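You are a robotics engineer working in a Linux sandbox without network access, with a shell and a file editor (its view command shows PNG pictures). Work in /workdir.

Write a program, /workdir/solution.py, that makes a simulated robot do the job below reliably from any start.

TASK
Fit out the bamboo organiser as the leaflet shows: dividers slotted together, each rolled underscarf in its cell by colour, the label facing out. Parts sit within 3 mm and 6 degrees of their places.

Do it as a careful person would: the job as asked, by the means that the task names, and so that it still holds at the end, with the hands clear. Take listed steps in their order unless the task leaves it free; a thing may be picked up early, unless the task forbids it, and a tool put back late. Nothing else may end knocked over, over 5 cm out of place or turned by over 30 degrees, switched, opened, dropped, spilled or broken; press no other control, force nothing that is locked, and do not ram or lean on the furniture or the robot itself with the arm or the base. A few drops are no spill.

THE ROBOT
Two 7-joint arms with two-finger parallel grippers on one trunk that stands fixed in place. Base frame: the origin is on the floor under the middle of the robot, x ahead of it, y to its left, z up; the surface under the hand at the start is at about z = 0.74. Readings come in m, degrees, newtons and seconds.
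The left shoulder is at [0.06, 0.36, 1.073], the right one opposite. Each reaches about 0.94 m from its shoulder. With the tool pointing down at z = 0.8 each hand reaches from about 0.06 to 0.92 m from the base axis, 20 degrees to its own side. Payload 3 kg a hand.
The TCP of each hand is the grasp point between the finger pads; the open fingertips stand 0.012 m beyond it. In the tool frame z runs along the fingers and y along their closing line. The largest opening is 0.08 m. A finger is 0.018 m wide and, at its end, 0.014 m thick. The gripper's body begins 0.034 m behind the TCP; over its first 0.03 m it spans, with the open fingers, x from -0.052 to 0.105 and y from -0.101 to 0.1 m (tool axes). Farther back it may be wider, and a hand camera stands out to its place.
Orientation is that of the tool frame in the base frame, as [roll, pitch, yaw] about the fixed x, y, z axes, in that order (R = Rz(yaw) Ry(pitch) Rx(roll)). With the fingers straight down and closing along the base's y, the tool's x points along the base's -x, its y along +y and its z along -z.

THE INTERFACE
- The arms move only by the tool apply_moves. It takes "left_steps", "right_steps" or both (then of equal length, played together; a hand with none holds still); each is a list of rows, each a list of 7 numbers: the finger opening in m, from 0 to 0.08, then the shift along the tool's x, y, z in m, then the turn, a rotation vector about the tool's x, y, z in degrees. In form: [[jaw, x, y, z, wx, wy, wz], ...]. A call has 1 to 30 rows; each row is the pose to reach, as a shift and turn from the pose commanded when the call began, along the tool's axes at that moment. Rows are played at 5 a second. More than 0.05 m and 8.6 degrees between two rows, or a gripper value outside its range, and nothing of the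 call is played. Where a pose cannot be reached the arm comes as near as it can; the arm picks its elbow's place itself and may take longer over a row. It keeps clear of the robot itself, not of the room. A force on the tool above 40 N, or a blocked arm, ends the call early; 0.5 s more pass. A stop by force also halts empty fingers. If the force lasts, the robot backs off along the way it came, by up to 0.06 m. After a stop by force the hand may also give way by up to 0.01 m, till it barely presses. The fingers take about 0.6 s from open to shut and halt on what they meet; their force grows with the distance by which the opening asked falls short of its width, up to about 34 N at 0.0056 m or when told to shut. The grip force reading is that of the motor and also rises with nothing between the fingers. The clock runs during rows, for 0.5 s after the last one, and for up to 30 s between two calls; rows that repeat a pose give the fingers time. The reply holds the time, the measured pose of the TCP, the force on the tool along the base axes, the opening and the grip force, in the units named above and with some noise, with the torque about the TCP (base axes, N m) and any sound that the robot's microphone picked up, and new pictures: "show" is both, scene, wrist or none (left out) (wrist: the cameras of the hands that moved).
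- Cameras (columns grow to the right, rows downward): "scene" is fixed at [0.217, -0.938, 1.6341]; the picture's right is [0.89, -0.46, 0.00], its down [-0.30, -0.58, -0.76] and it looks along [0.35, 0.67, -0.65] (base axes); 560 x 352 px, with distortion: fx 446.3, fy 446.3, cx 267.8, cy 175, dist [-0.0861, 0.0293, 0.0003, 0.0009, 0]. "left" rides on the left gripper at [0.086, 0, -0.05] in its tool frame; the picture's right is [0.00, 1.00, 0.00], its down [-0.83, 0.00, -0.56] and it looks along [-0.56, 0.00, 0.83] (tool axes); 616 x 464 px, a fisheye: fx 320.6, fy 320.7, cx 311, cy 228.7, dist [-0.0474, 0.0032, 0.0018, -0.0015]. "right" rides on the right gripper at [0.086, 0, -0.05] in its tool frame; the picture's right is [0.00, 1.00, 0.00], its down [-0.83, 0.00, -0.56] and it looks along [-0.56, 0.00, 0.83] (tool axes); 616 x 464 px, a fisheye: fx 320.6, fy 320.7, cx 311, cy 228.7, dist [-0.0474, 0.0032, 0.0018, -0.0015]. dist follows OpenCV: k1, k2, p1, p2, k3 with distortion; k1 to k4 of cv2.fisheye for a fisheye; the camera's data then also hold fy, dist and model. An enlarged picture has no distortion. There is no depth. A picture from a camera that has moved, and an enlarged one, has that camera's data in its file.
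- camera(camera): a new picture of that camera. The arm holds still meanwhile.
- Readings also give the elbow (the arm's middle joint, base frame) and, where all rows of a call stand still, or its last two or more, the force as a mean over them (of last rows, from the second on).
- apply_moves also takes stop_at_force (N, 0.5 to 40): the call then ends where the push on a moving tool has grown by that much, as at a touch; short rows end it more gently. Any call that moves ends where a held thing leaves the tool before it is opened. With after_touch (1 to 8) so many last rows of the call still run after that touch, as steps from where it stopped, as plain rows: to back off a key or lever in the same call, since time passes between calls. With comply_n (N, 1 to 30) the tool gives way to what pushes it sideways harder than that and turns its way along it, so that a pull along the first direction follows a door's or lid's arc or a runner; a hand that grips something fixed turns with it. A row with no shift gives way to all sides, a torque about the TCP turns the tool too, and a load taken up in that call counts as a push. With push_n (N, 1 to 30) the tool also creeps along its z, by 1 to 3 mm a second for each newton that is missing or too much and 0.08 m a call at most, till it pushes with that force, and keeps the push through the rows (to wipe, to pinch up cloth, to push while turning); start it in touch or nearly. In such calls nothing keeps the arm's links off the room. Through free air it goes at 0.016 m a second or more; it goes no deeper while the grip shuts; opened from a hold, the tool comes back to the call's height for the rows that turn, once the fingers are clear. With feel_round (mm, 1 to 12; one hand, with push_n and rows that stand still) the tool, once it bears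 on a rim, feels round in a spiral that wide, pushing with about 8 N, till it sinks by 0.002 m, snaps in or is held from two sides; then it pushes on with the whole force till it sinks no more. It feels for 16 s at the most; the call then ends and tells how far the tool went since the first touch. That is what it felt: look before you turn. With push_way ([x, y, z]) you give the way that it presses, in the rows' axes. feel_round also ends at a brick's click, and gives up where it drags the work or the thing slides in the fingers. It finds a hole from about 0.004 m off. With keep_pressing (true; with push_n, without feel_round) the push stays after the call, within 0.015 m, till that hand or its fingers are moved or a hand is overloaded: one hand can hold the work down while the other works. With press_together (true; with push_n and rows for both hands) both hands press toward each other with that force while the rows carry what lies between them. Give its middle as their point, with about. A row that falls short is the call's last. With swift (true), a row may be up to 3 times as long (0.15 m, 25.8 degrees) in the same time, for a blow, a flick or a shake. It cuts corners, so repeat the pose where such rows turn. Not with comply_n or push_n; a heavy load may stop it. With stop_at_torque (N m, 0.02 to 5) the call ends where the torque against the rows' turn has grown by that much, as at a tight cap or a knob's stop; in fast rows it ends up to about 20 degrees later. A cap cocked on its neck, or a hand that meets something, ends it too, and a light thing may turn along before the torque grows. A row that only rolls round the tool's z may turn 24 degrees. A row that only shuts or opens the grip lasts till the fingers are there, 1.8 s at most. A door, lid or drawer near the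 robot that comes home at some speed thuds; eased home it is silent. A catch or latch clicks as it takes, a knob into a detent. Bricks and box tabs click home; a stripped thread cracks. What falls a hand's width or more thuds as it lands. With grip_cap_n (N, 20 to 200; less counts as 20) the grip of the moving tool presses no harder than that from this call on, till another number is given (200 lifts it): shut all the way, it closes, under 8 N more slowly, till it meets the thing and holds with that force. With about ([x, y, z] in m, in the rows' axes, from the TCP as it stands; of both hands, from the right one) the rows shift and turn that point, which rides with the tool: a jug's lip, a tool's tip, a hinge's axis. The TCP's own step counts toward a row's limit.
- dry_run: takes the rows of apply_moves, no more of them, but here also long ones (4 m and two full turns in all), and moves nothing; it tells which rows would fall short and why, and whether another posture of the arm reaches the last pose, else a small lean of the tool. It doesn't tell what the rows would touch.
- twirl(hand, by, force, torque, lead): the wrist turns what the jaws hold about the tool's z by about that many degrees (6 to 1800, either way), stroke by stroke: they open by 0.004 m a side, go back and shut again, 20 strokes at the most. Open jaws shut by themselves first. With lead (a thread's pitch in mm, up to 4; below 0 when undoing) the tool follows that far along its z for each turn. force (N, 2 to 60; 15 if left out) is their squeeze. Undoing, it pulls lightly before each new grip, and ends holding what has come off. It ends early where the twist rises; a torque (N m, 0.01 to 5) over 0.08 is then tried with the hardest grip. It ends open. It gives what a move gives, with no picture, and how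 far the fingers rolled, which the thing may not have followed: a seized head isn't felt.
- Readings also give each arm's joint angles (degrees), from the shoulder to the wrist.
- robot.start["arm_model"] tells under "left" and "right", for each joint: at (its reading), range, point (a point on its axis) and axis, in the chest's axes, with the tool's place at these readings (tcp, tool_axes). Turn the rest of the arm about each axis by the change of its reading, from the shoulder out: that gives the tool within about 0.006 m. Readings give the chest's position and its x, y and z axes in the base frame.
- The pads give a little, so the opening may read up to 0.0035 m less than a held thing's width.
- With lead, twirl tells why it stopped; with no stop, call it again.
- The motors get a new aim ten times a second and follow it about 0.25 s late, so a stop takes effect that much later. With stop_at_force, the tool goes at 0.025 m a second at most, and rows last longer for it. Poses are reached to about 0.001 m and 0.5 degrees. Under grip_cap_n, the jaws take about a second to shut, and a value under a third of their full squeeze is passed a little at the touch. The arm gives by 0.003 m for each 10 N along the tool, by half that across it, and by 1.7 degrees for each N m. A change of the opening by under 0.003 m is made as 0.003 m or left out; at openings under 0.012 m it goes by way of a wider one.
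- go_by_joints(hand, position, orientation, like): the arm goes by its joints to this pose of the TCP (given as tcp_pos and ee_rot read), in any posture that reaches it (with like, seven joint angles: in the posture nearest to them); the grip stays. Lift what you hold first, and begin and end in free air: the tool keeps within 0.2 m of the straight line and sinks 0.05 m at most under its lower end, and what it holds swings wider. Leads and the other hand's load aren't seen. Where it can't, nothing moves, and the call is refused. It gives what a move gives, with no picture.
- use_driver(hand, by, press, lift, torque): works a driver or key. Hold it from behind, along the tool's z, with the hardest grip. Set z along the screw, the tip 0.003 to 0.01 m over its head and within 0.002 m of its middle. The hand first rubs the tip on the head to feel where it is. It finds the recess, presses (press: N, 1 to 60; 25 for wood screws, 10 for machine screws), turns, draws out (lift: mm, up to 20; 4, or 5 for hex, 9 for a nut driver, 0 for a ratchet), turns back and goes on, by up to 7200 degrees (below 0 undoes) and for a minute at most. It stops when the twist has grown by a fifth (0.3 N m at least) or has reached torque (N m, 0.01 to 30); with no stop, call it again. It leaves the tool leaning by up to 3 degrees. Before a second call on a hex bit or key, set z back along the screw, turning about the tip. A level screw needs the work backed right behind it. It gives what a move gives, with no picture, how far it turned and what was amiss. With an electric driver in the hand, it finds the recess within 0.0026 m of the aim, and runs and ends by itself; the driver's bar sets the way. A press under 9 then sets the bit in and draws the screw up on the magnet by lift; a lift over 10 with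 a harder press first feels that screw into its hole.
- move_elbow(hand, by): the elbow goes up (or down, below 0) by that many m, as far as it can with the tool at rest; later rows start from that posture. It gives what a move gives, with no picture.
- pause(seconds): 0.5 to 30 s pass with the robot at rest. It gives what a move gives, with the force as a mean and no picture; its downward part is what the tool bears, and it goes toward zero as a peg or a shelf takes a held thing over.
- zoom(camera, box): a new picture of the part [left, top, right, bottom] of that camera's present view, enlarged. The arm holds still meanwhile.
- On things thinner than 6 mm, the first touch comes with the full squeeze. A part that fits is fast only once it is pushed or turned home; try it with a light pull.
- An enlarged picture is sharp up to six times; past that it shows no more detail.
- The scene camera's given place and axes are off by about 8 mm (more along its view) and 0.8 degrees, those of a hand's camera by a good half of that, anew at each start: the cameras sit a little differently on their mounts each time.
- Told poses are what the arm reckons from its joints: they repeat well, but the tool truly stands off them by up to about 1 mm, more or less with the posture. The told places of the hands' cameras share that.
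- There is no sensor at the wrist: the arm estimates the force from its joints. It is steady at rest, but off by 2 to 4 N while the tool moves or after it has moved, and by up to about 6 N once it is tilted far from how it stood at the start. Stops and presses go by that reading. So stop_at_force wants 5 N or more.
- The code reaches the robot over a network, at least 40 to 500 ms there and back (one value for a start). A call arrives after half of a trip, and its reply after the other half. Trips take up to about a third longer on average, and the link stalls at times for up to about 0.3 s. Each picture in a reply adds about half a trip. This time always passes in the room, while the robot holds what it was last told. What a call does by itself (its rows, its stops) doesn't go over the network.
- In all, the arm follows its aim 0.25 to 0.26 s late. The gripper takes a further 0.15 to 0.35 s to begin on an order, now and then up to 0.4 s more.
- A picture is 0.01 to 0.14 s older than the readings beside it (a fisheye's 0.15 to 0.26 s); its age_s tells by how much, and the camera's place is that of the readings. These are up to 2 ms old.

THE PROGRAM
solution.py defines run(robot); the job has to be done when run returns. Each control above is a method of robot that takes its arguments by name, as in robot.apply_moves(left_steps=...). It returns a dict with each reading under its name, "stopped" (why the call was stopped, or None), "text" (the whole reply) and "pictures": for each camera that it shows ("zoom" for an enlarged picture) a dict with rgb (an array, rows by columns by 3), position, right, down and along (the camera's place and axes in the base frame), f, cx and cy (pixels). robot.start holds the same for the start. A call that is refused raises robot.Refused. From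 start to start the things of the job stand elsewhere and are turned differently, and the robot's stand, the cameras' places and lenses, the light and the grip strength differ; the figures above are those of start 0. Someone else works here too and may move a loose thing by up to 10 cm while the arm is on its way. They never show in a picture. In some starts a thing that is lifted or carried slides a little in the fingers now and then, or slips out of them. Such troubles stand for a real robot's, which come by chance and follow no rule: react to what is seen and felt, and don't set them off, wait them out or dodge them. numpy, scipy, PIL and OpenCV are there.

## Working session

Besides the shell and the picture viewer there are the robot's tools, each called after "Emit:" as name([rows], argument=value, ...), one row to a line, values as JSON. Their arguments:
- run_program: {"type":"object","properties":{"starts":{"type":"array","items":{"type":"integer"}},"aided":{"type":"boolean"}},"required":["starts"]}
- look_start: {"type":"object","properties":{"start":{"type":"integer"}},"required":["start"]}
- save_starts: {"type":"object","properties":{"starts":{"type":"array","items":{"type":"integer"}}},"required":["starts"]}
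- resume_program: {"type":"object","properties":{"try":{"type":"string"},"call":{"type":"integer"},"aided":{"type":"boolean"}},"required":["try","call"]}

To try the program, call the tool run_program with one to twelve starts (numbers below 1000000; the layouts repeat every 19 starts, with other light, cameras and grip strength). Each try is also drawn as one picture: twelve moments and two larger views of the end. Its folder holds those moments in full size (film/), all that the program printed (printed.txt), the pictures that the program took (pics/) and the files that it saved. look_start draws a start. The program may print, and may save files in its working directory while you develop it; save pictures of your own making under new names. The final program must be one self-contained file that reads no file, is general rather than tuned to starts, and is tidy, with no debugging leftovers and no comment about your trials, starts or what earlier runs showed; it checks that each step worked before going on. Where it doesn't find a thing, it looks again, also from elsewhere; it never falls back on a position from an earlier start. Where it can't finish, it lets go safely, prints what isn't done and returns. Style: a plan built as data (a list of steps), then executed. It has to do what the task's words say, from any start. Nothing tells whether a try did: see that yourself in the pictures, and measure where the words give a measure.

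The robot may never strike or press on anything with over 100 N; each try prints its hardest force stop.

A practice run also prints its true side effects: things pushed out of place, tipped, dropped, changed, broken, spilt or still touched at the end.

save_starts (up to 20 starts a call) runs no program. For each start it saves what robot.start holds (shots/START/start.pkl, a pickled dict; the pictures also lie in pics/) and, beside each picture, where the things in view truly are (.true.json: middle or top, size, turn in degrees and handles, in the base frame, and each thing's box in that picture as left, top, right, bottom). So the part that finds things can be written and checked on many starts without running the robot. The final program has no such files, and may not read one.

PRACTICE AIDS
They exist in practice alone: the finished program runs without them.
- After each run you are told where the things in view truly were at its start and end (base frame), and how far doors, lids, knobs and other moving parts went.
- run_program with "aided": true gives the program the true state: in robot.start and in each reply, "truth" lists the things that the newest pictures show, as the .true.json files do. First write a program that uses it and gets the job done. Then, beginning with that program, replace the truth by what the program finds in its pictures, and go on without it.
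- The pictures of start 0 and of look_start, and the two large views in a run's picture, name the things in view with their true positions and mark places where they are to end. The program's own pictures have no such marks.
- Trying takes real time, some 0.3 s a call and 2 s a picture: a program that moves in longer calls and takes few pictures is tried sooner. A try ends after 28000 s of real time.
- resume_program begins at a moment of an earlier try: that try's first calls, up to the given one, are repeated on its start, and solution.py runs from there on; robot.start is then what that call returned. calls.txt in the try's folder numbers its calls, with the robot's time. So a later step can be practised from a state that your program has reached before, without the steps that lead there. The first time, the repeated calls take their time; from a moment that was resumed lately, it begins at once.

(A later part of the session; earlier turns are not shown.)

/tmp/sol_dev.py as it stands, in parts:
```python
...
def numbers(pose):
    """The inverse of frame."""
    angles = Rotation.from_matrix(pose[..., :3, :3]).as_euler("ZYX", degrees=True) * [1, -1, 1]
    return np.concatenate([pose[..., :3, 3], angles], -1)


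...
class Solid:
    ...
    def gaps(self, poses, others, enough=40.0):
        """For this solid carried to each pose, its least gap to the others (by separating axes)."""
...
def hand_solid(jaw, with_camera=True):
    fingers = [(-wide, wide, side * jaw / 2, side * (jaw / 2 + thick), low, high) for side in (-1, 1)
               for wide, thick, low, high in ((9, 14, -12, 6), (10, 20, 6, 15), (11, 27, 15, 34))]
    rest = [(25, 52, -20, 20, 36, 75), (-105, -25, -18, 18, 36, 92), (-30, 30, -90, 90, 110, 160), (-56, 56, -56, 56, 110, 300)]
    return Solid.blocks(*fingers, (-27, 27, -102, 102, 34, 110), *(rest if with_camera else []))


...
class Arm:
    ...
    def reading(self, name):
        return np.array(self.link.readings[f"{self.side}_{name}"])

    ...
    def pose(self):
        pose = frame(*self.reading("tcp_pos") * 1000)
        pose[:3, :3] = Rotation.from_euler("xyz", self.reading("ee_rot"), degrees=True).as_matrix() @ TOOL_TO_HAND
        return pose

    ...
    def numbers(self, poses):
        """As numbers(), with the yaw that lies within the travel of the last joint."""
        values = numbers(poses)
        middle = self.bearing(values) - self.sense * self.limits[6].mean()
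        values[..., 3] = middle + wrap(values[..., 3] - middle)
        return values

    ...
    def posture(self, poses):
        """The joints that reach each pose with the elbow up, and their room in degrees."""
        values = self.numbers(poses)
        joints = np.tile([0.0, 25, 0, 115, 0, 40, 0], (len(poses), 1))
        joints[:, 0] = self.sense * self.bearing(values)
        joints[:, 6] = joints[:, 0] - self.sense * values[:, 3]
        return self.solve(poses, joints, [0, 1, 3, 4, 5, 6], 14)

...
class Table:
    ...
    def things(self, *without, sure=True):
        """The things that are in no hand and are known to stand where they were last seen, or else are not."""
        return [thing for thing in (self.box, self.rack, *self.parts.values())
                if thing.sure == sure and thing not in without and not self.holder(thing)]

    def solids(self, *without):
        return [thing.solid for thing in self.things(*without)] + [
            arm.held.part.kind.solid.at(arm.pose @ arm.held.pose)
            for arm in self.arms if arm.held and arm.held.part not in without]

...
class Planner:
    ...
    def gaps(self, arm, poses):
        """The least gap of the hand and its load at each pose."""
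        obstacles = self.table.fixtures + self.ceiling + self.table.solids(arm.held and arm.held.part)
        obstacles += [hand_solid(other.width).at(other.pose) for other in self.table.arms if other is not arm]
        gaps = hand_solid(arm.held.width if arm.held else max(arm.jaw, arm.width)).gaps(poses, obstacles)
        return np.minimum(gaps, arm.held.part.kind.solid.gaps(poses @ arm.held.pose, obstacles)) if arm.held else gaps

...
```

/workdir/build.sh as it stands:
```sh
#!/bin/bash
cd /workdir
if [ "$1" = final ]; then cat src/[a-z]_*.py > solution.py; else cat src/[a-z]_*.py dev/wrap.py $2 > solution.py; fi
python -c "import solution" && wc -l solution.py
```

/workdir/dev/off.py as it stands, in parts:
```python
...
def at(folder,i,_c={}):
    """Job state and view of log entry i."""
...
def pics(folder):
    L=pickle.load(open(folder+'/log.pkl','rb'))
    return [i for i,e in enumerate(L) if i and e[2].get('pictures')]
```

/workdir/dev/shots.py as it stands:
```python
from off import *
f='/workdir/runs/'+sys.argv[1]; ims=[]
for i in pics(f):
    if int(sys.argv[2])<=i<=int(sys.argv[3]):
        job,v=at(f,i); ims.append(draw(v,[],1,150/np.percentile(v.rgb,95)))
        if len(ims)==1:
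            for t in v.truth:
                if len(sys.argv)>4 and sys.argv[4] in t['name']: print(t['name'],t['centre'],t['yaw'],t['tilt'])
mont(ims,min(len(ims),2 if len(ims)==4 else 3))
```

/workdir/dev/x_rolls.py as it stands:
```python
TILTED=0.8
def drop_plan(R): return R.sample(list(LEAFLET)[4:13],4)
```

View /tmp/m82.png

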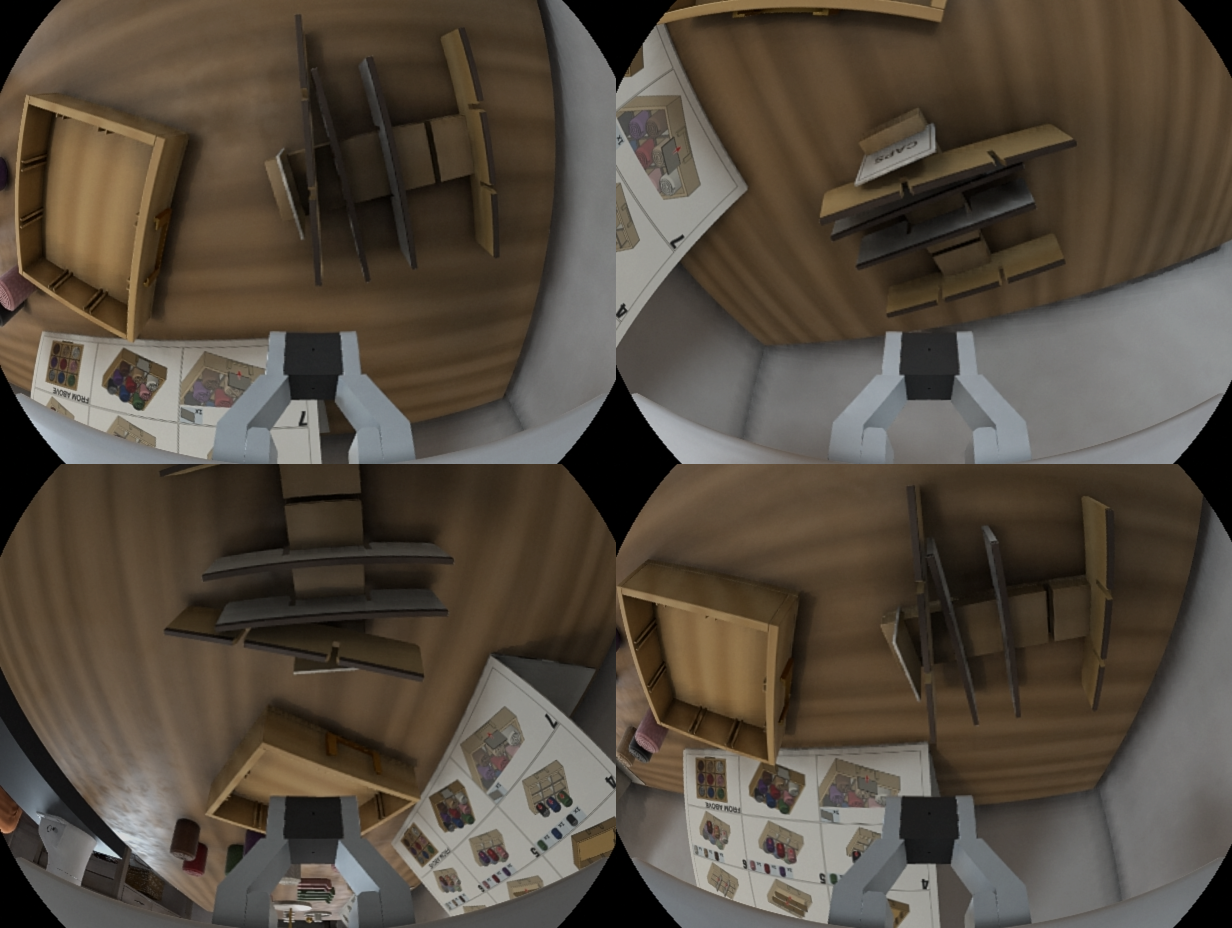

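View /tmp/m83.png

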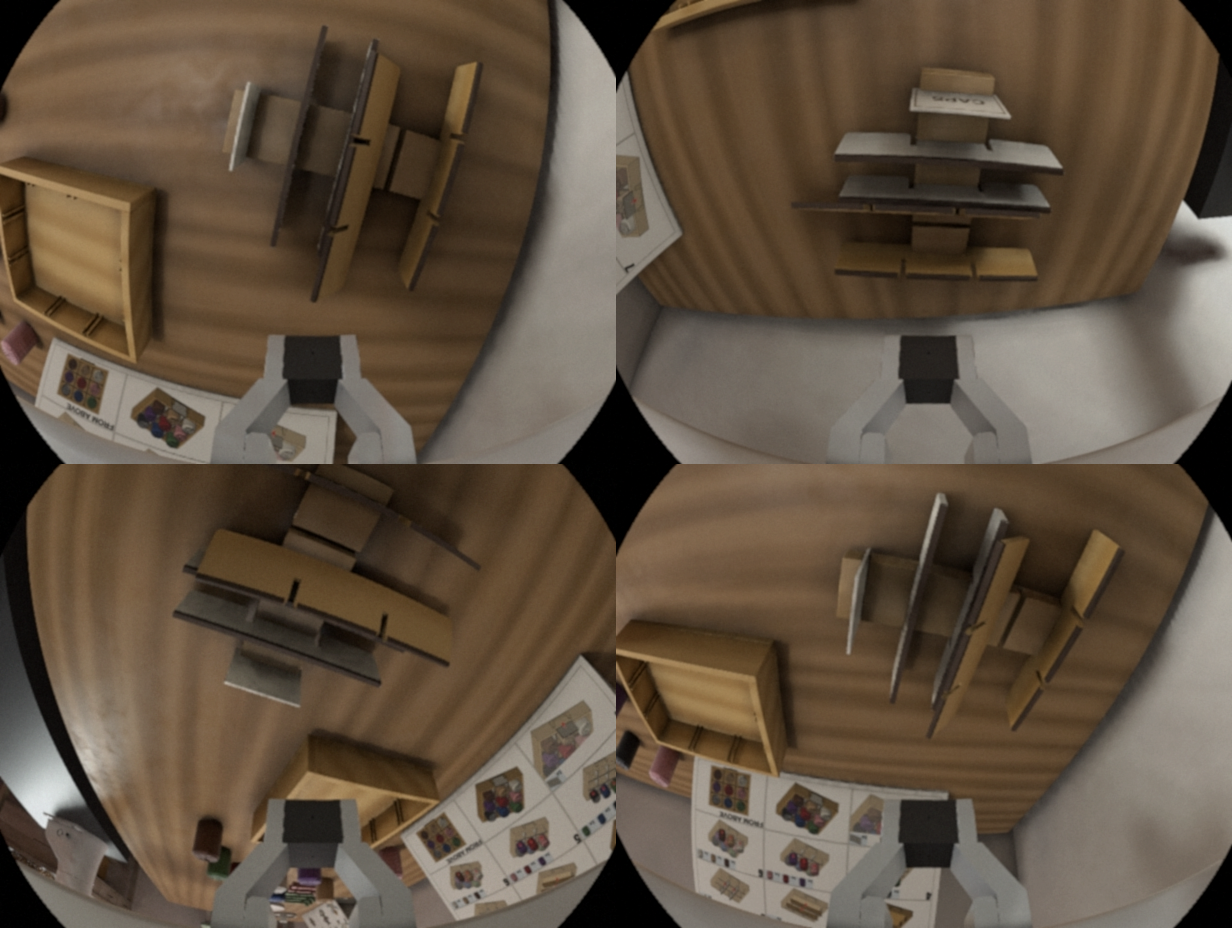

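```bash
cd /workdir; cat dev/drop.py dev/x_rolls.py > /tmp/x.py; ./build.sh dev /tmp/x.py
```

```text
1634 solution.py
```

Emit:
run_program(starts=[84,85,86,87,88,89], aided=true)

```text
start 84: the program ran to its end; ended at 887 s after 351 calls; force stops 0; side effects: none; picture: runs/018_start84/film.png
truly, at the start (base frame, m): bamboo organiser middle [0.713, 0.158, 0.765], turned -86.0 degrees; long divider middle [0.733, 0.459, 0.765], turned -35.0 degrees; short divider middle [0.689, 0.396, 0.765], turned -35.0 degrees; long divider middle [0.711, 0.428, 0.765], turned -35.0 degrees; short divider middle [0.668, 0.365, 0.765], turned -35.0 degrees; label card middle [0.646, 0.334, 0.768], turned -35.0 degrees; rolled underscarf middle [0.59, -0.088, 0.774], turned 146.0 degrees; rolled underscarf middle [0.767, -0.195, 0.774], turned 105.0 degrees; rolled underscarf middle [0.548, 0.101, 0.774], turned 87.0 degrees; rolled underscarf middle [0.786, -0.026, 0.774], turned -147.0 degrees; rolled underscarf middle [0.392, -0.19, 0.774], turned -102.0 degrees; rolled underscarf middle [0.708, -0.005, 0.774], turned -23.0 degrees; rolled underscarf middle [0.394, -0.04, 0.774], turned -139.0 degrees; rolled underscarf middle [0.683, -0.246, 0.774], turned -162.0 degrees; rolled underscarf middle [0.678, -0.124, 0.774], turned 36.0 degrees; divider rack middle [0.689, 0.396, 0.748], turned -125.0 degrees
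truly, at the end (base frame, m): bamboo organiser middle [0.716, 0.154, 0.765], turned -86.0 degrees; long divider middle [0.691, 0.152, 0.768], turned -86.0 degrees; short divider middle [0.716, 0.186, 0.768], turned 4.0 degrees; long divider middle [0.745, 0.156, 0.768], turned -86.0 degrees; short divider middle [0.72, 0.122, 0.768], turned 4.0 degrees; label card middle [0.628, 0.146, 0.775], turned -86.0 degrees; rolled underscarf middle [0.659, 0.214, 0.782], turned 170.0 degrees; rolled underscarf middle [0.663, 0.15, 0.782], turned 35.0 degrees; rolled underscarf middle [0.667, 0.087, 0.782], turned 61.0 degrees; rolled underscarf middle [0.713, 0.218, 0.782], turned -139.0 degrees; rolled underscarf middle [0.719, 0.154, 0.782], turned -88.0 degrees; rolled underscarf middle [0.723, 0.09, 0.782], turned 21.0 degrees; rolled underscarf middle [0.769, 0.222, 0.782], turned -105.0 degrees; rolled underscarf middle [0.773, 0.158, 0.782], turned -104.0 degrees; rolled underscarf middle [0.777, 0.095, 0.782], turned 119.0 degrees
#114 fit the blue roll: the blue roll is not where it was
#156 fit the black roll: the black roll is no longer between the fingers
#186 fit the pink roll: the pink roll is no longer between the fingers
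#213 fit the red roll: the red roll is no longer between the fingers
#269 fit the tan roll: the tan roll is no longer between the fingers
#351 All parts are seen to sit in their places.
#351 cpu 55 real 411

start 85: the program ran to its end; ended at 958 s after 394 calls; force stops 0; side effects: none; picture: runs/018_start85/film.png
truly, at the start (base frame, m): bamboo organiser middle [0.632, 0.032, 0.765], turned -101.0 degrees; long divider middle [0.646, 0.328, 0.765], turned -26.0 degrees; short divider middle [0.613, 0.26, 0.765], turned -26.0 degrees; long divider middle [0.63, 0.294, 0.765], turned -26.0 degrees; short divider middle [0.597, 0.226, 0.765], turned -26.0 degrees; label card middle [0.58, 0.191, 0.768], turned -26.0 degrees; rolled underscarf middle [0.716, -0.231, 0.774], turned -10.0 degrees; rolled underscarf middle [0.905, -0.236, 0.774], turned 125.0 degrees; rolled underscarf middle [0.579, -0.141, 0.774], turned -167.0 degrees; rolled underscarf middle [0.751, -0.147, 0.774], turned -56.0 degrees; rolled underscarf middle [0.553, -0.349, 0.774], turned -26.0 degrees; rolled underscarf middle [0.654, -0.152, 0.774], turned -26.0 degrees; rolled underscarf middle [0.464, -0.109, 0.774], turned -147.0 degrees; rolled underscarf middle [0.591, -0.237, 0.774], turned -95.0 degrees; rolled underscarf middle [0.816, -0.233, 0.774], turned 47.0 degrees; divider rack middle [0.613, 0.26, 0.748], turned -116.0 degrees
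truly, at the end (base frame, m): bamboo organiser middle [0.635, 0.031, 0.765], turned -102.0 degrees; long divider middle [0.61, 0.036, 0.768], turned -102.0 degrees; short divider middle [0.644, 0.061, 0.768], turned -12.0 degrees; long divider middle [0.664, 0.025, 0.768], turned -102.0 degrees; short divider middle [0.631, -0.001, 0.768], turned -12.0 degrees; label card middle [0.549, 0.049, 0.775], turned -102.0 degrees; rolled underscarf middle [0.595, 0.104, 0.782], turned 3.0 degrees; rolled underscarf middle [0.582, 0.043, 0.782], turned -27.0 degrees; rolled underscarf middle [0.57, -0.021, 0.782], turned 172.0 degrees; rolled underscarf middle [0.649, 0.093, 0.782], turned -79.0 degrees; rolled underscarf middle [0.637, 0.029, 0.782], turned 123.0 degrees; rolled underscarf middle [0.623, -0.033, 0.782], turned -28.0 degrees; rolled underscarf middle [0.703, 0.082, 0.782], turned -119.0 degrees; rolled underscarf middle [0.69, 0.019, 0.782], turned -116.0 degrees; rolled underscarf middle [0.677, -0.044, 0.782], turned 75.0 degrees
#53 fit the first long divider: the first long divider is no longer between the fingers
#172 fit the pink roll: the pink roll is no longer between the fingers
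#201 fit the red roll: the red roll is no longer between the fingers
#214 fit the red roll: the red roll is no longer between the fingers
#279 fit the tan roll: the tan roll is no longer between the fingers
#293 fit the tan roll: the tan roll is no longer between the fingers
#394 All parts are seen to sit in their places.
#394 cpu 80 real 476

start 86: the program ran to its end; ended at 237 s after 107 calls; force stops 0; side effects: none; picture: runs/018_start86/film.png
truly, at the start (base frame, m): bamboo organiser middle [0.736, 0.075, 0.765], turned -19.0 degrees; long divider middle [0.725, 0.406, 0.765], turned 26.0 degrees; short divider middle [0.758, 0.338, 0.765], turned 26.0 degrees; long divider middle [0.742, 0.372, 0.765], turned 26.0 degrees; short divider middle [0.775, 0.303, 0.765], turned 26.0 degrees; label card middle [0.792, 0.269, 0.768], turned 26.0 degrees; rolled underscarf middle [0.698, -0.212, 0.774], turned 60.0 degrees; rolled underscarf middle [0.886, -0.321, 0.774], turned -91.0 degrees; rolled underscarf middle [0.563, -0.079, 0.774], turned -180.0 degrees; rolled underscarf middle [0.834, -0.123, 0.774], turned -3.0 degrees; rolled underscarf middle [0.497, -0.226, 0.774], turned 135.0 degrees; rolled underscarf middle [0.673, -0.137, 0.774], turned 169.0 degrees; rolled underscarf middle [0.604, -0.182, 0.774], turned 102.0 degrees; rolled underscarf middle [0.763, -0.298, 0.774], turned 91.0 degrees; rolled underscarf middle [0.778, -0.21, 0.774], turned 14.0 degrees; short arm middle [0.624, -0.415, 0.754], turned 0.0 degrees
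truly, at the end (base frame, m): bamboo organiser middle [0.737, 0.071, 0.765], turned -20.0 degrees; long divider middle [0.728, 0.047, 0.768], turned -19.0 degrees; short divider middle [0.707, 0.084, 0.768], turned -110.0 degrees; long divider middle [0.747, 0.099, 0.768], turned -19.0 degrees; short divider middle [0.768, 0.063, 0.768], turned -109.0 degrees; label card middle [0.791, 0.27, 0.768], turned 26.0 degrees; rolled underscarf middle [0.698, -0.212, 0.774], turned 60.0 degrees; rolled underscarf middle [0.886, -0.321, 0.774], turned -91.0 degrees; rolled underscarf middle [0.563, -0.079, 0.774], turned -180.0 degrees; rolled underscarf middle [0.834, -0.123, 0.774], turned -3.0 degrees; rolled underscarf middle [0.497, -0.226, 0.774], turned 135.0 degrees; rolled underscarf middle [0.673, -0.137, 0.774], turned 169.0 degrees; rolled underscarf middle [0.609, -0.135, 0.774], turned 99.0 degrees; rolled underscarf middle [0.763, -0.298, 0.774], turned 91.0 degrees; rolled underscarf middle [0.778, -0.21, 0.774], turned 14.0 degrees; short arm middle [0.624, -0.415, 0.754], turned 0.0 degrees
#107 fit the green roll: the green roll is no longer between the fingers
#107 fit the green roll: the left arm has no room to go on
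#107 fit the green roll: the left arm has no room to go on
#107 fit the green roll: the left arm has no room to go on
#107 fit the green roll: the left arm has no room to go on
#107 fit the green roll: the left arm has no room to go on
#107 Not done: fit the green roll; fit the blue roll; fit the black roll; fit the pink roll; fit the red roll; fit the purple roll; fit the white roll; fit the tan roll; fit the brown roll; fit the label; inspect the organiser; clear the hands
#107 cpu 14 real 122

start 87: the program ran to its end; ended at 877 s after 361 calls; force stops 0; side effects: none; picture: runs/018_start87/film.png
truly, at the start (base frame, m): bamboo organiser middle [0.554, 0.056, 0.765], turned 108.0 degrees; long divider middle [0.578, 0.401, 0.765], turned 19.0 degrees; short divider middle [0.602, 0.329, 0.765], turned 19.0 degrees; long divider middle [0.59, 0.365, 0.765], turned 19.0 degrees; short divider middle [0.615, 0.293, 0.765], turned 19.0 degrees; label card middle [0.627, 0.257, 0.768], turned 19.0 degrees; rolled underscarf middle [0.618, -0.218, 0.774], turned 88.0 degrees; rolled underscarf middle [0.855, -0.203, 0.774], turned -110.0 degrees; rolled underscarf middle [0.506, -0.122, 0.774], turned -169.0 degrees; rolled underscarf middle [0.706, -0.134, 0.774], turned -33.0 degrees; rolled underscarf middle [0.498, -0.315, 0.774], turned 49.0 degrees; rolled underscarf middle [0.608, -0.13, 0.774], turned -8.0 degrees; rolled underscarf middle [0.46, -0.212, 0.774], turned 18.0 degrees; rolled underscarf middle [0.69, -0.359, 0.774], turned -116.0 degrees; rolled underscarf middle [0.708, -0.26, 0.774], turned 13.0 degrees; short arm middle [0.524, -0.415, 0.754], turned 0.0 degrees
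truly, at the end (base frame, m): bamboo organiser middle [0.558, 0.054, 0.765], turned 108.0 degrees; long divider middle [0.581, 0.061, 0.768], turned -72.0 degrees; short divider middle [0.565, 0.023, 0.768], turned 18.0 degrees; long divider middle [0.529, 0.044, 0.768], turned -72.0 degrees; short divider middle [0.545, 0.083, 0.768], turned 18.0 degrees; label card middle [0.641, 0.081, 0.775], turned 107.0 degrees; rolled underscarf middle [0.629, 0.009, 0.782], turned 106.0 degrees; rolled underscarf middle [0.609, 0.07, 0.782], turned -92.0 degrees; rolled underscarf middle [0.587, 0.131, 0.782], turned -110.0 degrees; rolled underscarf middle [0.575, -0.009, 0.782], turned 5.0 degrees; rolled underscarf middle [0.555, 0.052, 0.782], turned 97.0 degrees; rolled underscarf middle [0.536, 0.113, 0.782], turned 70.0 degrees; rolled underscarf middle [0.523, -0.024, 0.782], turned -51.0 degrees; rolled underscarf middle [0.503, 0.035, 0.782], turned 121.0 degrees; rolled underscarf middle [0.484, 0.096, 0.782], turned 61.0 degrees; short arm middle [0.524, -0.415, 0.754], turned 0.0 degrees
#111 fit the green roll: the green roll is no longer between the fingers
#166 fit the blue roll: the blue roll is no longer between the fingers
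#277 fit the tan roll: the tan roll is no longer between the fingers
#361 All parts are seen to sit in their places.
#361 cpu 49 real 412

start 88: the program ran to its end; ended at 882 s after 369 calls; force stops 0; side effects: none; picture: runs/018_start88/film.png
truly, at the start (base frame, m): bamboo organiser middle [0.659, 0.074, 0.765], turned 170.0 degrees; long divider middle [0.609, 0.387, 0.765], turned 14.0 degrees; short divider middle [0.628, 0.313, 0.765], turned 14.0 degrees; long divider middle [0.618, 0.35, 0.765], turned 14.0 degrees; short divider middle [0.637, 0.276, 0.765], turned 14.0 degrees; label card middle [0.646, 0.24, 0.768], turned 14.0 degrees; rolled underscarf middle [0.587, -0.238, 0.774], turned 83.0 degrees; rolled underscarf middle [0.878, -0.209, 0.774], turned 0.0 degrees; rolled underscarf middle [0.567, -0.111, 0.774], turned 80.0 degrees; rolled underscarf middle [0.78, -0.098, 0.774], turned -161.0 degrees; rolled underscarf middle [0.47, -0.33, 0.774], turned 27.0 degrees; rolled underscarf middle [0.658, -0.148, 0.774], turned -35.0 degrees; rolled underscarf middle [0.384, -0.141, 0.774], turned 177.0 degrees; rolled underscarf middle [0.682, -0.334, 0.774], turned 29.0 degrees; rolled underscarf middle [0.663, -0.251, 0.774], turned 96.0 degrees; divider rack middle [0.628, 0.313, 0.748], turned -76.0 degrees
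truly, at the end (base frame, m): bamboo organiser middle [0.66, 0.069, 0.765], turned 171.0 degrees; long divider middle [0.664, 0.094, 0.768], turned -9.0 degrees; short divider middle [0.691, 0.061, 0.768], turned -99.0 degrees; long divider middle [0.655, 0.039, 0.768], turned -9.0 degrees; short divider middle [0.628, 0.072, 0.768], turned -99.0 degrees; label card middle [0.674, 0.155, 0.775], turned 172.0 degrees; rolled underscarf middle [0.731, 0.109, 0.782], turned 134.0 degrees; rolled underscarf middle [0.669, 0.121, 0.782], turned 21.0 degrees; rolled underscarf middle [0.605, 0.131, 0.782], turned 91.0 degrees; rolled underscarf middle [0.723, 0.054, 0.782], turned -80.0 degrees; rolled underscarf middle [0.659, 0.065, 0.782], turned 67.0 degrees; rolled underscarf middle [0.596, 0.076, 0.782], turned -22.0 degrees; rolled underscarf middle [0.713, 0.002, 0.782], turned -73.0 degrees; rolled underscarf middle [0.651, 0.011, 0.782], turned 31.0 degrees; rolled underscarf middle [0.588, 0.022, 0.782], turned -126.0 degrees
#109 fit the green roll: the green roll is no longer between the fingers
#172 fit the blue roll: the blue roll is no longer between the fingers
#200 fit the black roll: the black roll is no longer between the fingers
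#276 fit the purple roll: the purple roll is no longer between the fingers
#369 All parts are seen to sit in their places.
#369 cpu 49 real 413

start 89: the program ran to its end; ended at 497 s after 198 calls; force stops 0; side effects: none; picture: runs/018_start89/film.png
truly, at the start (base frame, m): bamboo organiser middle [0.672, 0.064, 0.765], turned 82.0 degrees; long divider middle [0.745, 0.406, 0.765], turned 17.0 degrees; short divider middle [0.767, 0.333, 0.765], turned 17.0 degrees; long divider middle [0.756, 0.37, 0.765], turned 17.0 degrees; short divider middle [0.778, 0.297, 0.765], turned 17.0 degrees; label card middle [0.789, 0.26, 0.768], turned 17.0 degrees; rolled underscarf middle [0.709, -0.188, 0.774], turned 80.0 degrees; rolled underscarf middle [0.796, -0.316, 0.774], turned 36.0 degrees; rolled underscarf middle [0.493, -0.16, 0.774], turned -65.0 degrees; rolled underscarf middle [0.714, -0.118, 0.774], turned -9.0 degrees; rolled underscarf middle [0.593, -0.323, 0.774], turned -21.0 degrees; rolled underscarf middle [0.6, -0.139, 0.774], turned 101.0 degrees; rolled underscarf middle [0.618, -0.216, 0.774], turned 20.0 degrees; rolled underscarf middle [0.711, -0.334, 0.774], turned 62.0 degrees; rolled underscarf middle [0.783, -0.193, 0.774], turned 64.0 degrees; short arm middle [0.574, -0.415, 0.754], turned 0.0 degrees
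truly, at the end (base frame, m): bamboo organiser middle [0.673, 0.062, 0.765], turned 82.0 degrees; long divider middle [0.697, 0.059, 0.768], turned -99.0 degrees; short divider middle [0.665, 0.031, 0.768], turned -8.0 degrees; long divider middle [0.643, 0.067, 0.768], turned -99.0 degrees; short divider middle [0.675, 0.094, 0.768], turned -8.0 degrees; label card middle [0.789, 0.26, 0.768], turned 17.0 degrees; rolled underscarf middle [0.44, 0.08, 0.774], turned 141.0 degrees; rolled underscarf middle [0.796, -0.316, 0.774], turned 36.0 degrees; rolled underscarf middle [0.493, -0.16, 0.774], turned -65.0 degrees; rolled underscarf middle [0.48, -0.039, 0.774], turned 25.0 degrees; rolled underscarf middle [0.593, -0.323, 0.774], turned -21.0 degrees; rolled underscarf middle [0.6, -0.139, 0.774], turned 101.0 degrees; rolled underscarf middle [0.607, 0.008, 0.782], turned -19.0 degrees; rolled underscarf middle [0.616, 0.071, 0.782], turned 97.0 degrees; rolled underscarf middle [0.806, -0.101, 0.762], turned -44.0 degrees
#88 fit the first short divider: the first short divider is no longer between the fingers
#147 fit the black roll: the black roll is no longer between the fingers
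#165 fit the black roll: the pink roll is not where it was
#196 fit the black roll: neither hand can bring the black roll to its place
#197 fit the black roll: neither hand can bring the black roll to its place
#197 fit the black roll: neither hand can bring the black roll to its place
#197 fit the black roll: neither hand can bring the black roll to its place
#198 Not done: fit the black roll; fit the pink roll; fit the red roll; fit the purple roll; fit the white roll; fit the tan roll; fit the brown roll; fit the label; inspect the organiser; clear the hands
#198 cpu 43 real 245
```

```bash
cd /workdir; for s in 84 85 86 87 88 89; do echo == $s; grep -v check runs/018_start$s/notes.txt | cut -c1-110; done; for s in 84 85 87 88; do echo == $s; tail -14 runs/018_start$s/notes.txt| cut -c1-100; done
```

```text
== 84
#123 found blue roll [ 620.3 -271.7  774.    87.3   -0.     0. ] True
#155 DROP black roll
#165 found black roll [692.  -71.7 774.   -2.5  -0.    0. ] True
#185 DROP pink roll
#194 found pink roll [7.207e+02 8.770e+01 7.822e+02 1.110e+01 4.000e-01 2.000e-01] True
#212 DROP red roll
#223 found red roll [563.2  -9.6 774.  -47.   -0.    0. ] True
#268 DROP tan roll
#277 found tan roll [714.6 -36.3 774.   88.4  -0.    0. ] True
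== 85
#62 found first long divider [620.4 314.7 759.7 152.4  -0.  -85.5] True
#171 DROP pink roll
#181 found pink roll [ 762.8 -168.   774.   -68.3   -0.     0. ] True
#200 DROP red roll
#209 found red roll [ 611.7 -315.6  763.7   26.4  -88.1   18.5] True
#223 found red roll [ 610.3 -314.5  762.9  111.3  -89.2  103.5] True
#278 DROP tan roll
#287 found tan roll [ 760.  -123.5  774.   -30.4   -0.     0. ] True
#336 found tan roll [576.8  37.8 807.8  34.2  59.8 -40.4] True
== 86
#106 DROP green roll
== 87
#110 DROP green roll
#120 found green roll [452.2 -63.1 763.1 -69.  -87.9 -85.9] True
#165 DROP blue roll
#174 found blue roll [ 550.3 -109.7  763.5   55.6   89.5  -76.9] True
#276 DROP tan roll
#285 found tan roll [ 719.6 -135.6  774.    33.9   -0.     0. ] True
#348 found blue roll [ 5.045e+02  3.290e+01  7.824e+02  1.081e+02 -2.000e-01 -3.000e-01] True
== 88
#108 DROP green roll
#119 found green roll [ 509.5  -16.8  762.8  132.5   87.9 -173. ] True
#171 DROP blue roll
#180 found blue roll [ 651.  -197.5  774.    26.1   -0.     0. ] True
#199 DROP black roll
#208 found black roll [ 575.9 -153.5  762.2   98.7  -88.8   64.4] True
#275 DROP purple roll
#284 found purple roll [610.2 120.1 804.3 116.9  44.5  -9.9] True
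== 89
#97 found first short divider [718.5 190.3 760.    4.5  -0.    0. ] True
#146 DROP black roll
#163 found black roll [ 801.3 -106.   762.6  144.   -80.8   98.4] True
#174 found pink roll [ 656.2 -108.8  774.    42.    -0.     0. ] True
== 84
#350 check first long divider 0.77 416 [-0.  -0.2  1.7 -0.2  0.2 -0. ]
#350 check second long divider 0.66 374 [ 0.  -0.5  1.7 -0.   0.3 -0. ]
#350 check first short divider 0.77 291 [-0.1 -0.3  0.5 -0.1 -0.2  0. ]
#350 check second short divider 0.66 281 [-0.  -0.   1.   0.1 -0.1  0. ]
#350 check label 0.59 351 [ 0.6 -0.7  0.9 -0.1 -0.3  1.7]
#350 check white roll 0.84 285 [-0.   0.7  0.   0.  -0.   0. ]
#350 check tan roll 0.76 285 [-0.6 -0.2  0.   0.  -0.   0. ]
#350 check brown roll 0.73 254 [-1.  -1.3  0.   0.  -0.   0. ]
#350 check pink roll 0.83 278 [-0.  0.  0.  0. -0.  0.]
#350 check red roll 0.77 275 [-0.2  1.1  0.   0.  -0.   0. ]
#350 check purple roll 0.73 255 [ 0.1 -0.2  0.   0.  -0.   0. ]
#350 check green roll 0.79 248 [ 0.6  0.7  0.   0.  -0.   0. ]
#350 check blue roll 0.77 245 [-0.1 -0.2  0.   0.  -0.   0. ]
#350 check black roll 0.65 222 [-0.5 -0.9  0.   0.  -0.   0. ]
== 85
#393 check first long divider 0.63 317 [-0.1  0.2 -0.5  0.   0.2  0. ]
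#393 check second long divider 0.57 290 [-0.   0.3  0.3 -0.   1.1  0. ]
#393 check first short divider 0.63 230 [-0.  -0.2 -0.9 -0.   0.6  0. ]
#393 check second short divider 0.77 301 [ 0.   0.6  0.3  0.  -0.  -0. ]
#393 check label 0.68 294 [-0.3 -0.3 -0.4  0.1 -0.2 -2.5]
#393 check white roll 0.89 238 [ 0.1 -0.9  0.  -0.  -0.   0. ]
#393 check tan roll 0.81 268 [-1.6 -1.4  0.  -0.  -0.   0. ]
#393 check brown roll 0.72 282 [-0.4 -0.4  0.  -0.  -0.   0. ]
#393 check pink roll 0.86 239 [-0.2 -0.8  0.  -0.  -0.   0. ]
#393 check red roll 0.88 264 [ 0.5  0.6  0.  -0.  -0.   0. ]
#393 check purple roll 0.83 273 [ 0.4 -0.9  0.  -0.  -0.   0. ]
#393 check green roll 0.79 219 [-0.3 -0.4  0.  -0.  -0.   0. ]
#393 check blue roll 0.83 243 [-0.1 -0.4  0.  -0.  -0.   0. ]
#393 check black roll 0.67 243 [ 0.8 -0.7  0.  -0.  -0.   0. ]
== 87
#340 check second short divider 0.58 278 [ 0.   0.2  0.5 -0.1  0.2  0. ]
#340 check label 0.53 246 [ 0.6 -0.5  1.2 -0.2  0.7  1.8]
#340 check white roll 0.83 249 [-0.9 -1.1  0.  -0.  -0.   0. ]
#340 check tan roll 0.84 248 [ 0.1 -1.1  0.  -0.  -0.   0. ]
#340 check brown roll 0.76 226 [ 0.7  0.4  0.  -0.  -0.   0. ]
#340 check pink roll 0.9 275 [-1.   0.7  0.  -0.  -0.   0. ]
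#340 check red roll 0.86 273 [-0.4  0.3  0.  -0.  -0.   0. ]
#340 check purple roll 0.8 253 [-0.6 -0.1  0.  -0.  -0.   0. ]
#340 check green roll 0.8 283 [ 0.7  0.2  0.  -0.  -0.   0. ]
#340 check blue roll 0.83 278 [-2.3  0.5  0.  -0.  -0.   0. ]
#340 check black roll 0.82 259 [-0.4 -0.2  0.  -0.  -0.   0. ]
#348 check blue roll 0.85 268 [-2.2  0.4  0.   0.  -0.   0. ]
#348 found blue roll [ 5.045e+02  3.290e+01  7.824e+02  1.081e+02 -2.000e-01 -3.000e-01] True
#360 check blue roll 0.87 56 [-1.2  0.   0.   0.  -0.   0. ]
== 88
#368 check first long divider 0.6 287 [ 0.1 -0.7  0.7 -0.1  0.5  0. ]
#368 check second long divider 0.63 390 [-0.2 -0.5  1.2 -0.2  0.5 -0. ]
#368 check first short divider 0.59 216 [-0.   0.6  0.1  0.1  0.1  0. ]
#368 check second short divider 0.68 308 [-0.   0.3 -0.3  0.2  0.2  0. ]
#368 check label 0.67 206 [-0.4 -0.2 -1.   0.2 -0.8  0.2]
#368 check white roll 0.9 221 [-0.5  1.1  0.   0.  -0.   0. ]
#368 check tan roll 0.87 246 [-0.7 -0.8  0.   0.  -0.   0. ]
#368 check brown roll 0.76 244 [ 0.2 -0.6  0.   0.  -0.   0. ]
#368 check pink roll 0.91 231 [-1.   0.7  0.   0.  -0.   0. ]
#368 check red roll 0.85 266 [-0.1  0.5  0.   0.  -0.   0. ]
#368 check purple roll 0.84 270 [ 0.6  0.6  0.   0.  -0.   0. ]
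#368 check green roll 0.74 249 [ 0.  -0.2  0.   0.  -0.   0. ]
#368 check blue roll 0.84 280 [-0.5  0.5  0.   0.  -0.   0. ]
#368 check black roll 0.74 245 [-0.2  0.3  0.   0.  -0.   0. ]
```

```bash
cd /workdir/dev; python trace.py 018_start86 96 108; python - <<'E'
from off import *
job,v=at('/workdir/runs/018_start86',107)
for a in job.arms: print(a.side,numbers(a.pose),a.reading('joint angles'),a.reading('elbow'),a.elbow_limit, a.limits.T)
E
python trace.py 018_start85 46 54;  python trace.py 018_start89 82 89
```

```text
96 l  5  hand [ 708.   85.  833. -110.    0.    0.] F[ 1.1 -0.2  1.6] w13.4
97 l  1  hand [ 708.   85.  833. -110.    0.    0.] F[1.  0.1 1.5] w13.4
98 l 13  hand [715.  84. 878. -20.   8.  -0.] F[ 0.  -2.3  2.8] w13.4
99 l  1  hand [715.  84. 878. -20.   8.  -0.] F[ 0.1 -2.7  2.5] w13.4
100 l  7  hand [ 604. -184.  851.  -10.    0.    0.] F[1.9 2.2 0.9] w60.7
101 l  1  hand [ 604. -184.  851.  -10.    0.   -0.] F[1.4 0.5 0.4] w60.7
102 l 11G hand [ 604. -184.  802.  -10.    0.   -0.] F[ 0.5 -0.3  2.8] w60.7
103 l  1  hand [ 603. -184.  801.  -10.   -0.   -0.] F[1.6 0.1 1.2] w44.9
104 l  8  part [ -40.5 -285.3  125.     9.7   -0.     0. ] inhand [  0.    0.  -27.4   0.1] F[1.6 0.7 1.5] w44.9
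105 l  1  part [ -42.5 -261.1  126.1    9.1   -0.     0. ] inhand [  0.    0.  -27.4   0.1] F[ 1.5 -1.2  0. ] w44.9
106 l  8  part [ -46.7 -251.7  134.9    8.9   -3.2   19.7] inhand [  0.    0.  -27.4   0.1] F[-0.2 -0.5  2.4] w44.9
107 l  5  part [ -46.6 -251.8  135.1    8.9   -3.2   19.6] inhand [  0.    0.  -27.4   0.1] F[-0.2 -0.4  2.8] w58.8
left [ 608.6 -158.9  901.2  -10.5   -3.2   19.4] [ 48.2  72.7  -3.7  25.3 -10.2  96.1  35.8] [0.28 0.12 1.09] 411.0 [[-164.  -99. -164.    6. -164.  -33. -209.]
 [ 164.   99.  164.  174.  164.  179.  119.]]
right [ 440.  -358.6 1182.7    0.1   -0.1   -0.2] [-10.8 -33.    8.8 133.7   4.6  79.1  -4.4] [-0.04 -0.33  1.38] 411.0 [[-164.  -99. -164.    6. -164.  -33. -209.]
 [ 164.   99.  164.  174.  164.  179.  119.]]
46 l  1  hand [ 665.   39.  835. -102.    0.   -0.] F[ 0.8  0.7 -0.2] w13.6
47 l 13  hand [668.  24. 879. -11.   8.   0.] F[0.8 0.5 0.6] w13.6
48 l  1  hand [668.  24. 878. -11.   8.   0.] F[0.7 0.8 0.5] w13.6
49 l  8  hand [632. 335. 830. -26.   0.  -0.] F[ 0.6 -0.1  1. ] w20.6
50 l  1  hand [632. 335. 830. -26.   0.  -0.] F[1.1 0.8 0.7] w20.6
51 l 10G hand [632. 335. 780. -26.  -0.   0.] F[ 0.8  0.8 -0.4] w20.6
52 l  1  hand [632. 335. 780. -26.  -0.   0.] F[ 0.7  0.8 -0.4] w3.5
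53 l  8  part [-295.1  -49.7   94.2   75.8    0.1    0. ] inhand [ 15.5   0.  -14.9   0.3] F[0.2 0.3 0.9] w0.0 STOP row 7 : the held thing 
54 l  7  hand [631. 335. 899. -26.  -0.   0.] F[1.  0.5 0.2] w0.0
82 l  1  hand [672.  87. 878. -98.   8.  -0.] F[ 1.1  1.  -0.4] w13.4
83 l 16  hand [765. 333. 829.  16.  -0.  -0.] F[0.9 1.3 0.4] w19.6
84 l  1  hand [765. 333. 829.  16.  -0.  -0.] F[0.6 0.9 0.2] w19.6
85 l 10G hand [765. 333. 780.  17.   0.  -0.] F[0.7 2.4 2. ] w19.6
86 l  1  hand [765. 333. 780.  17.   0.  -0.] F[1.2 2.5 1.8] w3.5
87 l  8  part [281.2 -56.  111.7 -64.8  -0.    0.1] inhand [  1.6   0.  -14.6  -0.3] F[ 0.9 -0.1 -0.4] w3.5
88 l 13  part [ 85.4 -21.6 112.5 -80.3   0.1   0.5] inhand [  1.6   0.  -14.6  -0.3] F[0.2 0.  0.6] w0.0 STOP row 9 : the held thing 
89 l  5  hand [702. 144. 900.   1.   0.   0.] F[-0.1  0.6  1.4] w0.0
```

```bash
cd /workdir/dev; grep "blue" ../runs/018_start87/notes.txt; python - <<'E'
from off import *
f='/workdir/runs/018_start89'
print(pics(f)[-30:])
job,v=at(f,197); T=job.table; P=job.planner
for t in T.things(): print(t.name,numbers(t.pose),t.home and t.home.name)
for s in T.fixtures: print(s.centres,s.halves)
b=T.parts['black roll']
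for arm in job.arms:
  for g in b.kind.grips:
    hands=(b.pose@b.kind.turns)@g.pose; hands=hands[hands[:,2,2]>0.5]
    if len(hands):
        H=hand_solid(min(80,g.width+16))
        G=np.array([H.gaps(hands,[o]) for o in T.fixtures+T.solids(b)])
        k=G.min(0).argmax(); print(arm.side,numbers(g.pose),G[:,k].round(0),arm.posture(hands[k:k+1])[1])
E
python shots.py 018_start89 148 163 
```

```text
#165 DROP blue roll
#174 found blue roll [ 550.3 -109.7  763.5   55.6   89.5  -76.9] True
#208 check blue roll 0.89 54 [-2.   0.3  0.  -0.  -0.   0. ]
#340 check blue roll 0.83 278 [-2.3  0.5  0.  -0.  -0.   0. ]
#348 check blue roll 0.85 268 [-2.2  0.4  0.   0.  -0.   0. ]
#348 found blue roll [ 5.045e+02  3.290e+01  7.824e+02  1.081e+02 -2.000e-01 -3.000e-01] True
#360 check blue roll 0.87 56 [-1.2  0.   0.   0.  -0.   0. ]
[95, 97, 99, 104, 112, 114, 117, 122, 127, 129, 134, 139, 141, 149, 151, 153, 155, 157, 159, 161, 163, 165, 168, 170, 172, 174, 176, 181, 187, 192]
box [670.21  63.   739.9   81.41  -0.     0.  ] None
rack [766.65 333.58 740.    16.59  -0.     0.  ] None
first long divider [697.73  58.97 768.14  81.53  -0.18  -0.  ] box
second long divider [642.93  67.09 768.23  81.57  -0.15   0.  ] box
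first short divider [665.34  30.88 769.59 171.48   0.15   0.  ] box
second short divider [674.98  94.58 769.51 171.7    0.04   0.  ] box
label [788.34 260.74 768.    16.59  -0.     0.  ] rack
white roll [440.  80. 774.  50.  -0.   0.] None
tan roll [ 796.5  -317.04  774.      0.     -0.      0.  ] None
brown roll [ 492.02 -160.1   774.      0.     -0.      0.  ] None
pink roll [480. -40. 774.  50.  -0.   0.] None
red roll [ 592.45 -323.93  774.      0.     -0.      0.  ] None
purple roll [ 599.71 -138.99  774.      0.     -0.      0.  ] None
green roll [606.83   8.6  781.9   81.41  -0.     0.  ] box
blue roll [615.76  71.46 781.9   81.41  -0.     0.  ] box
black roll [ 801.32 -105.98  762.63  144.03  -80.81   98.43] None
[[ 775.  -150.   668.5]] [[ 625.  1050.    68.5]]
[[1002.09  -53.03  873.89]] [[100. 216. 155.]]
[[1283. -150. 1300.]] [[ 217. 1050.  700.]]
[[ 750.  871. 1300.]] [[750. 329. 700.]]
left [  0.   0.  27.   0. -30.   0.] [-45.  12.  40.  40.  23.  40.  32.  40.  40.  40.  40.  40.  24.  40.  40.  37.   7.  40.  40.] [-1.]
left [ 0.  0. 27.  0. 30.  0.] [ 0. 12. 40. 40. 23. 40. 32. 40. 40. 40. 40. 40. 24. 40. 40. 37.  7. 40. 40.] [-1.]
left [ 0.  0.  0.  0. 90.  0.] [  5. -17.  40.  40. -14.  40.  24.  40.  27.  40.  40.  40.  40.  40.  40.  40.  40.  40.  40.] [-1.]
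left [ 0.  0.  0.  0. -0. 90.] [ 9. -6. 40. 40. -8. 40. 28. 40. 22. 40. 40. 40. 40. 40. 40. 40. 40. 40. 40.] [-10.38]
right [  0.   0.  27.   0. -30.   0.] [-45.  12.  40.  40.  23.  40.  32.  40.  40.  40.  40.  40.  24.  40.  40.  37.   7.  40.  40.] [41.01]
right [ 0.  0. 27.  0. 30.  0.] [ 0. 12. 40. 40. 23. 40. 32. 40. 40. 40. 40. 40. 24. 40. 40. 37.  7. 40. 40.] [-114.65]
right [ 0.  0.  0.  0. 90.  0.] [  5. -17.  40.  40. -14.  40.  24.  40.  27.  40.  40.  40.  40.  40.  40.  40.  40.  40.  40.] [28.14]
right [ 0.  0.  0.  0. -0. 90.] [ 9. -6. 40. 40. -8. 40. 28. 40. 22. 40. 40. 40. 40. 40. 40. 40. 40. 40. 40.] [33.88]<sys>:0: UserWarning: Gimbal lock detected. Setting third angle to zero since it is not possible to uniquely determine all angles.
```

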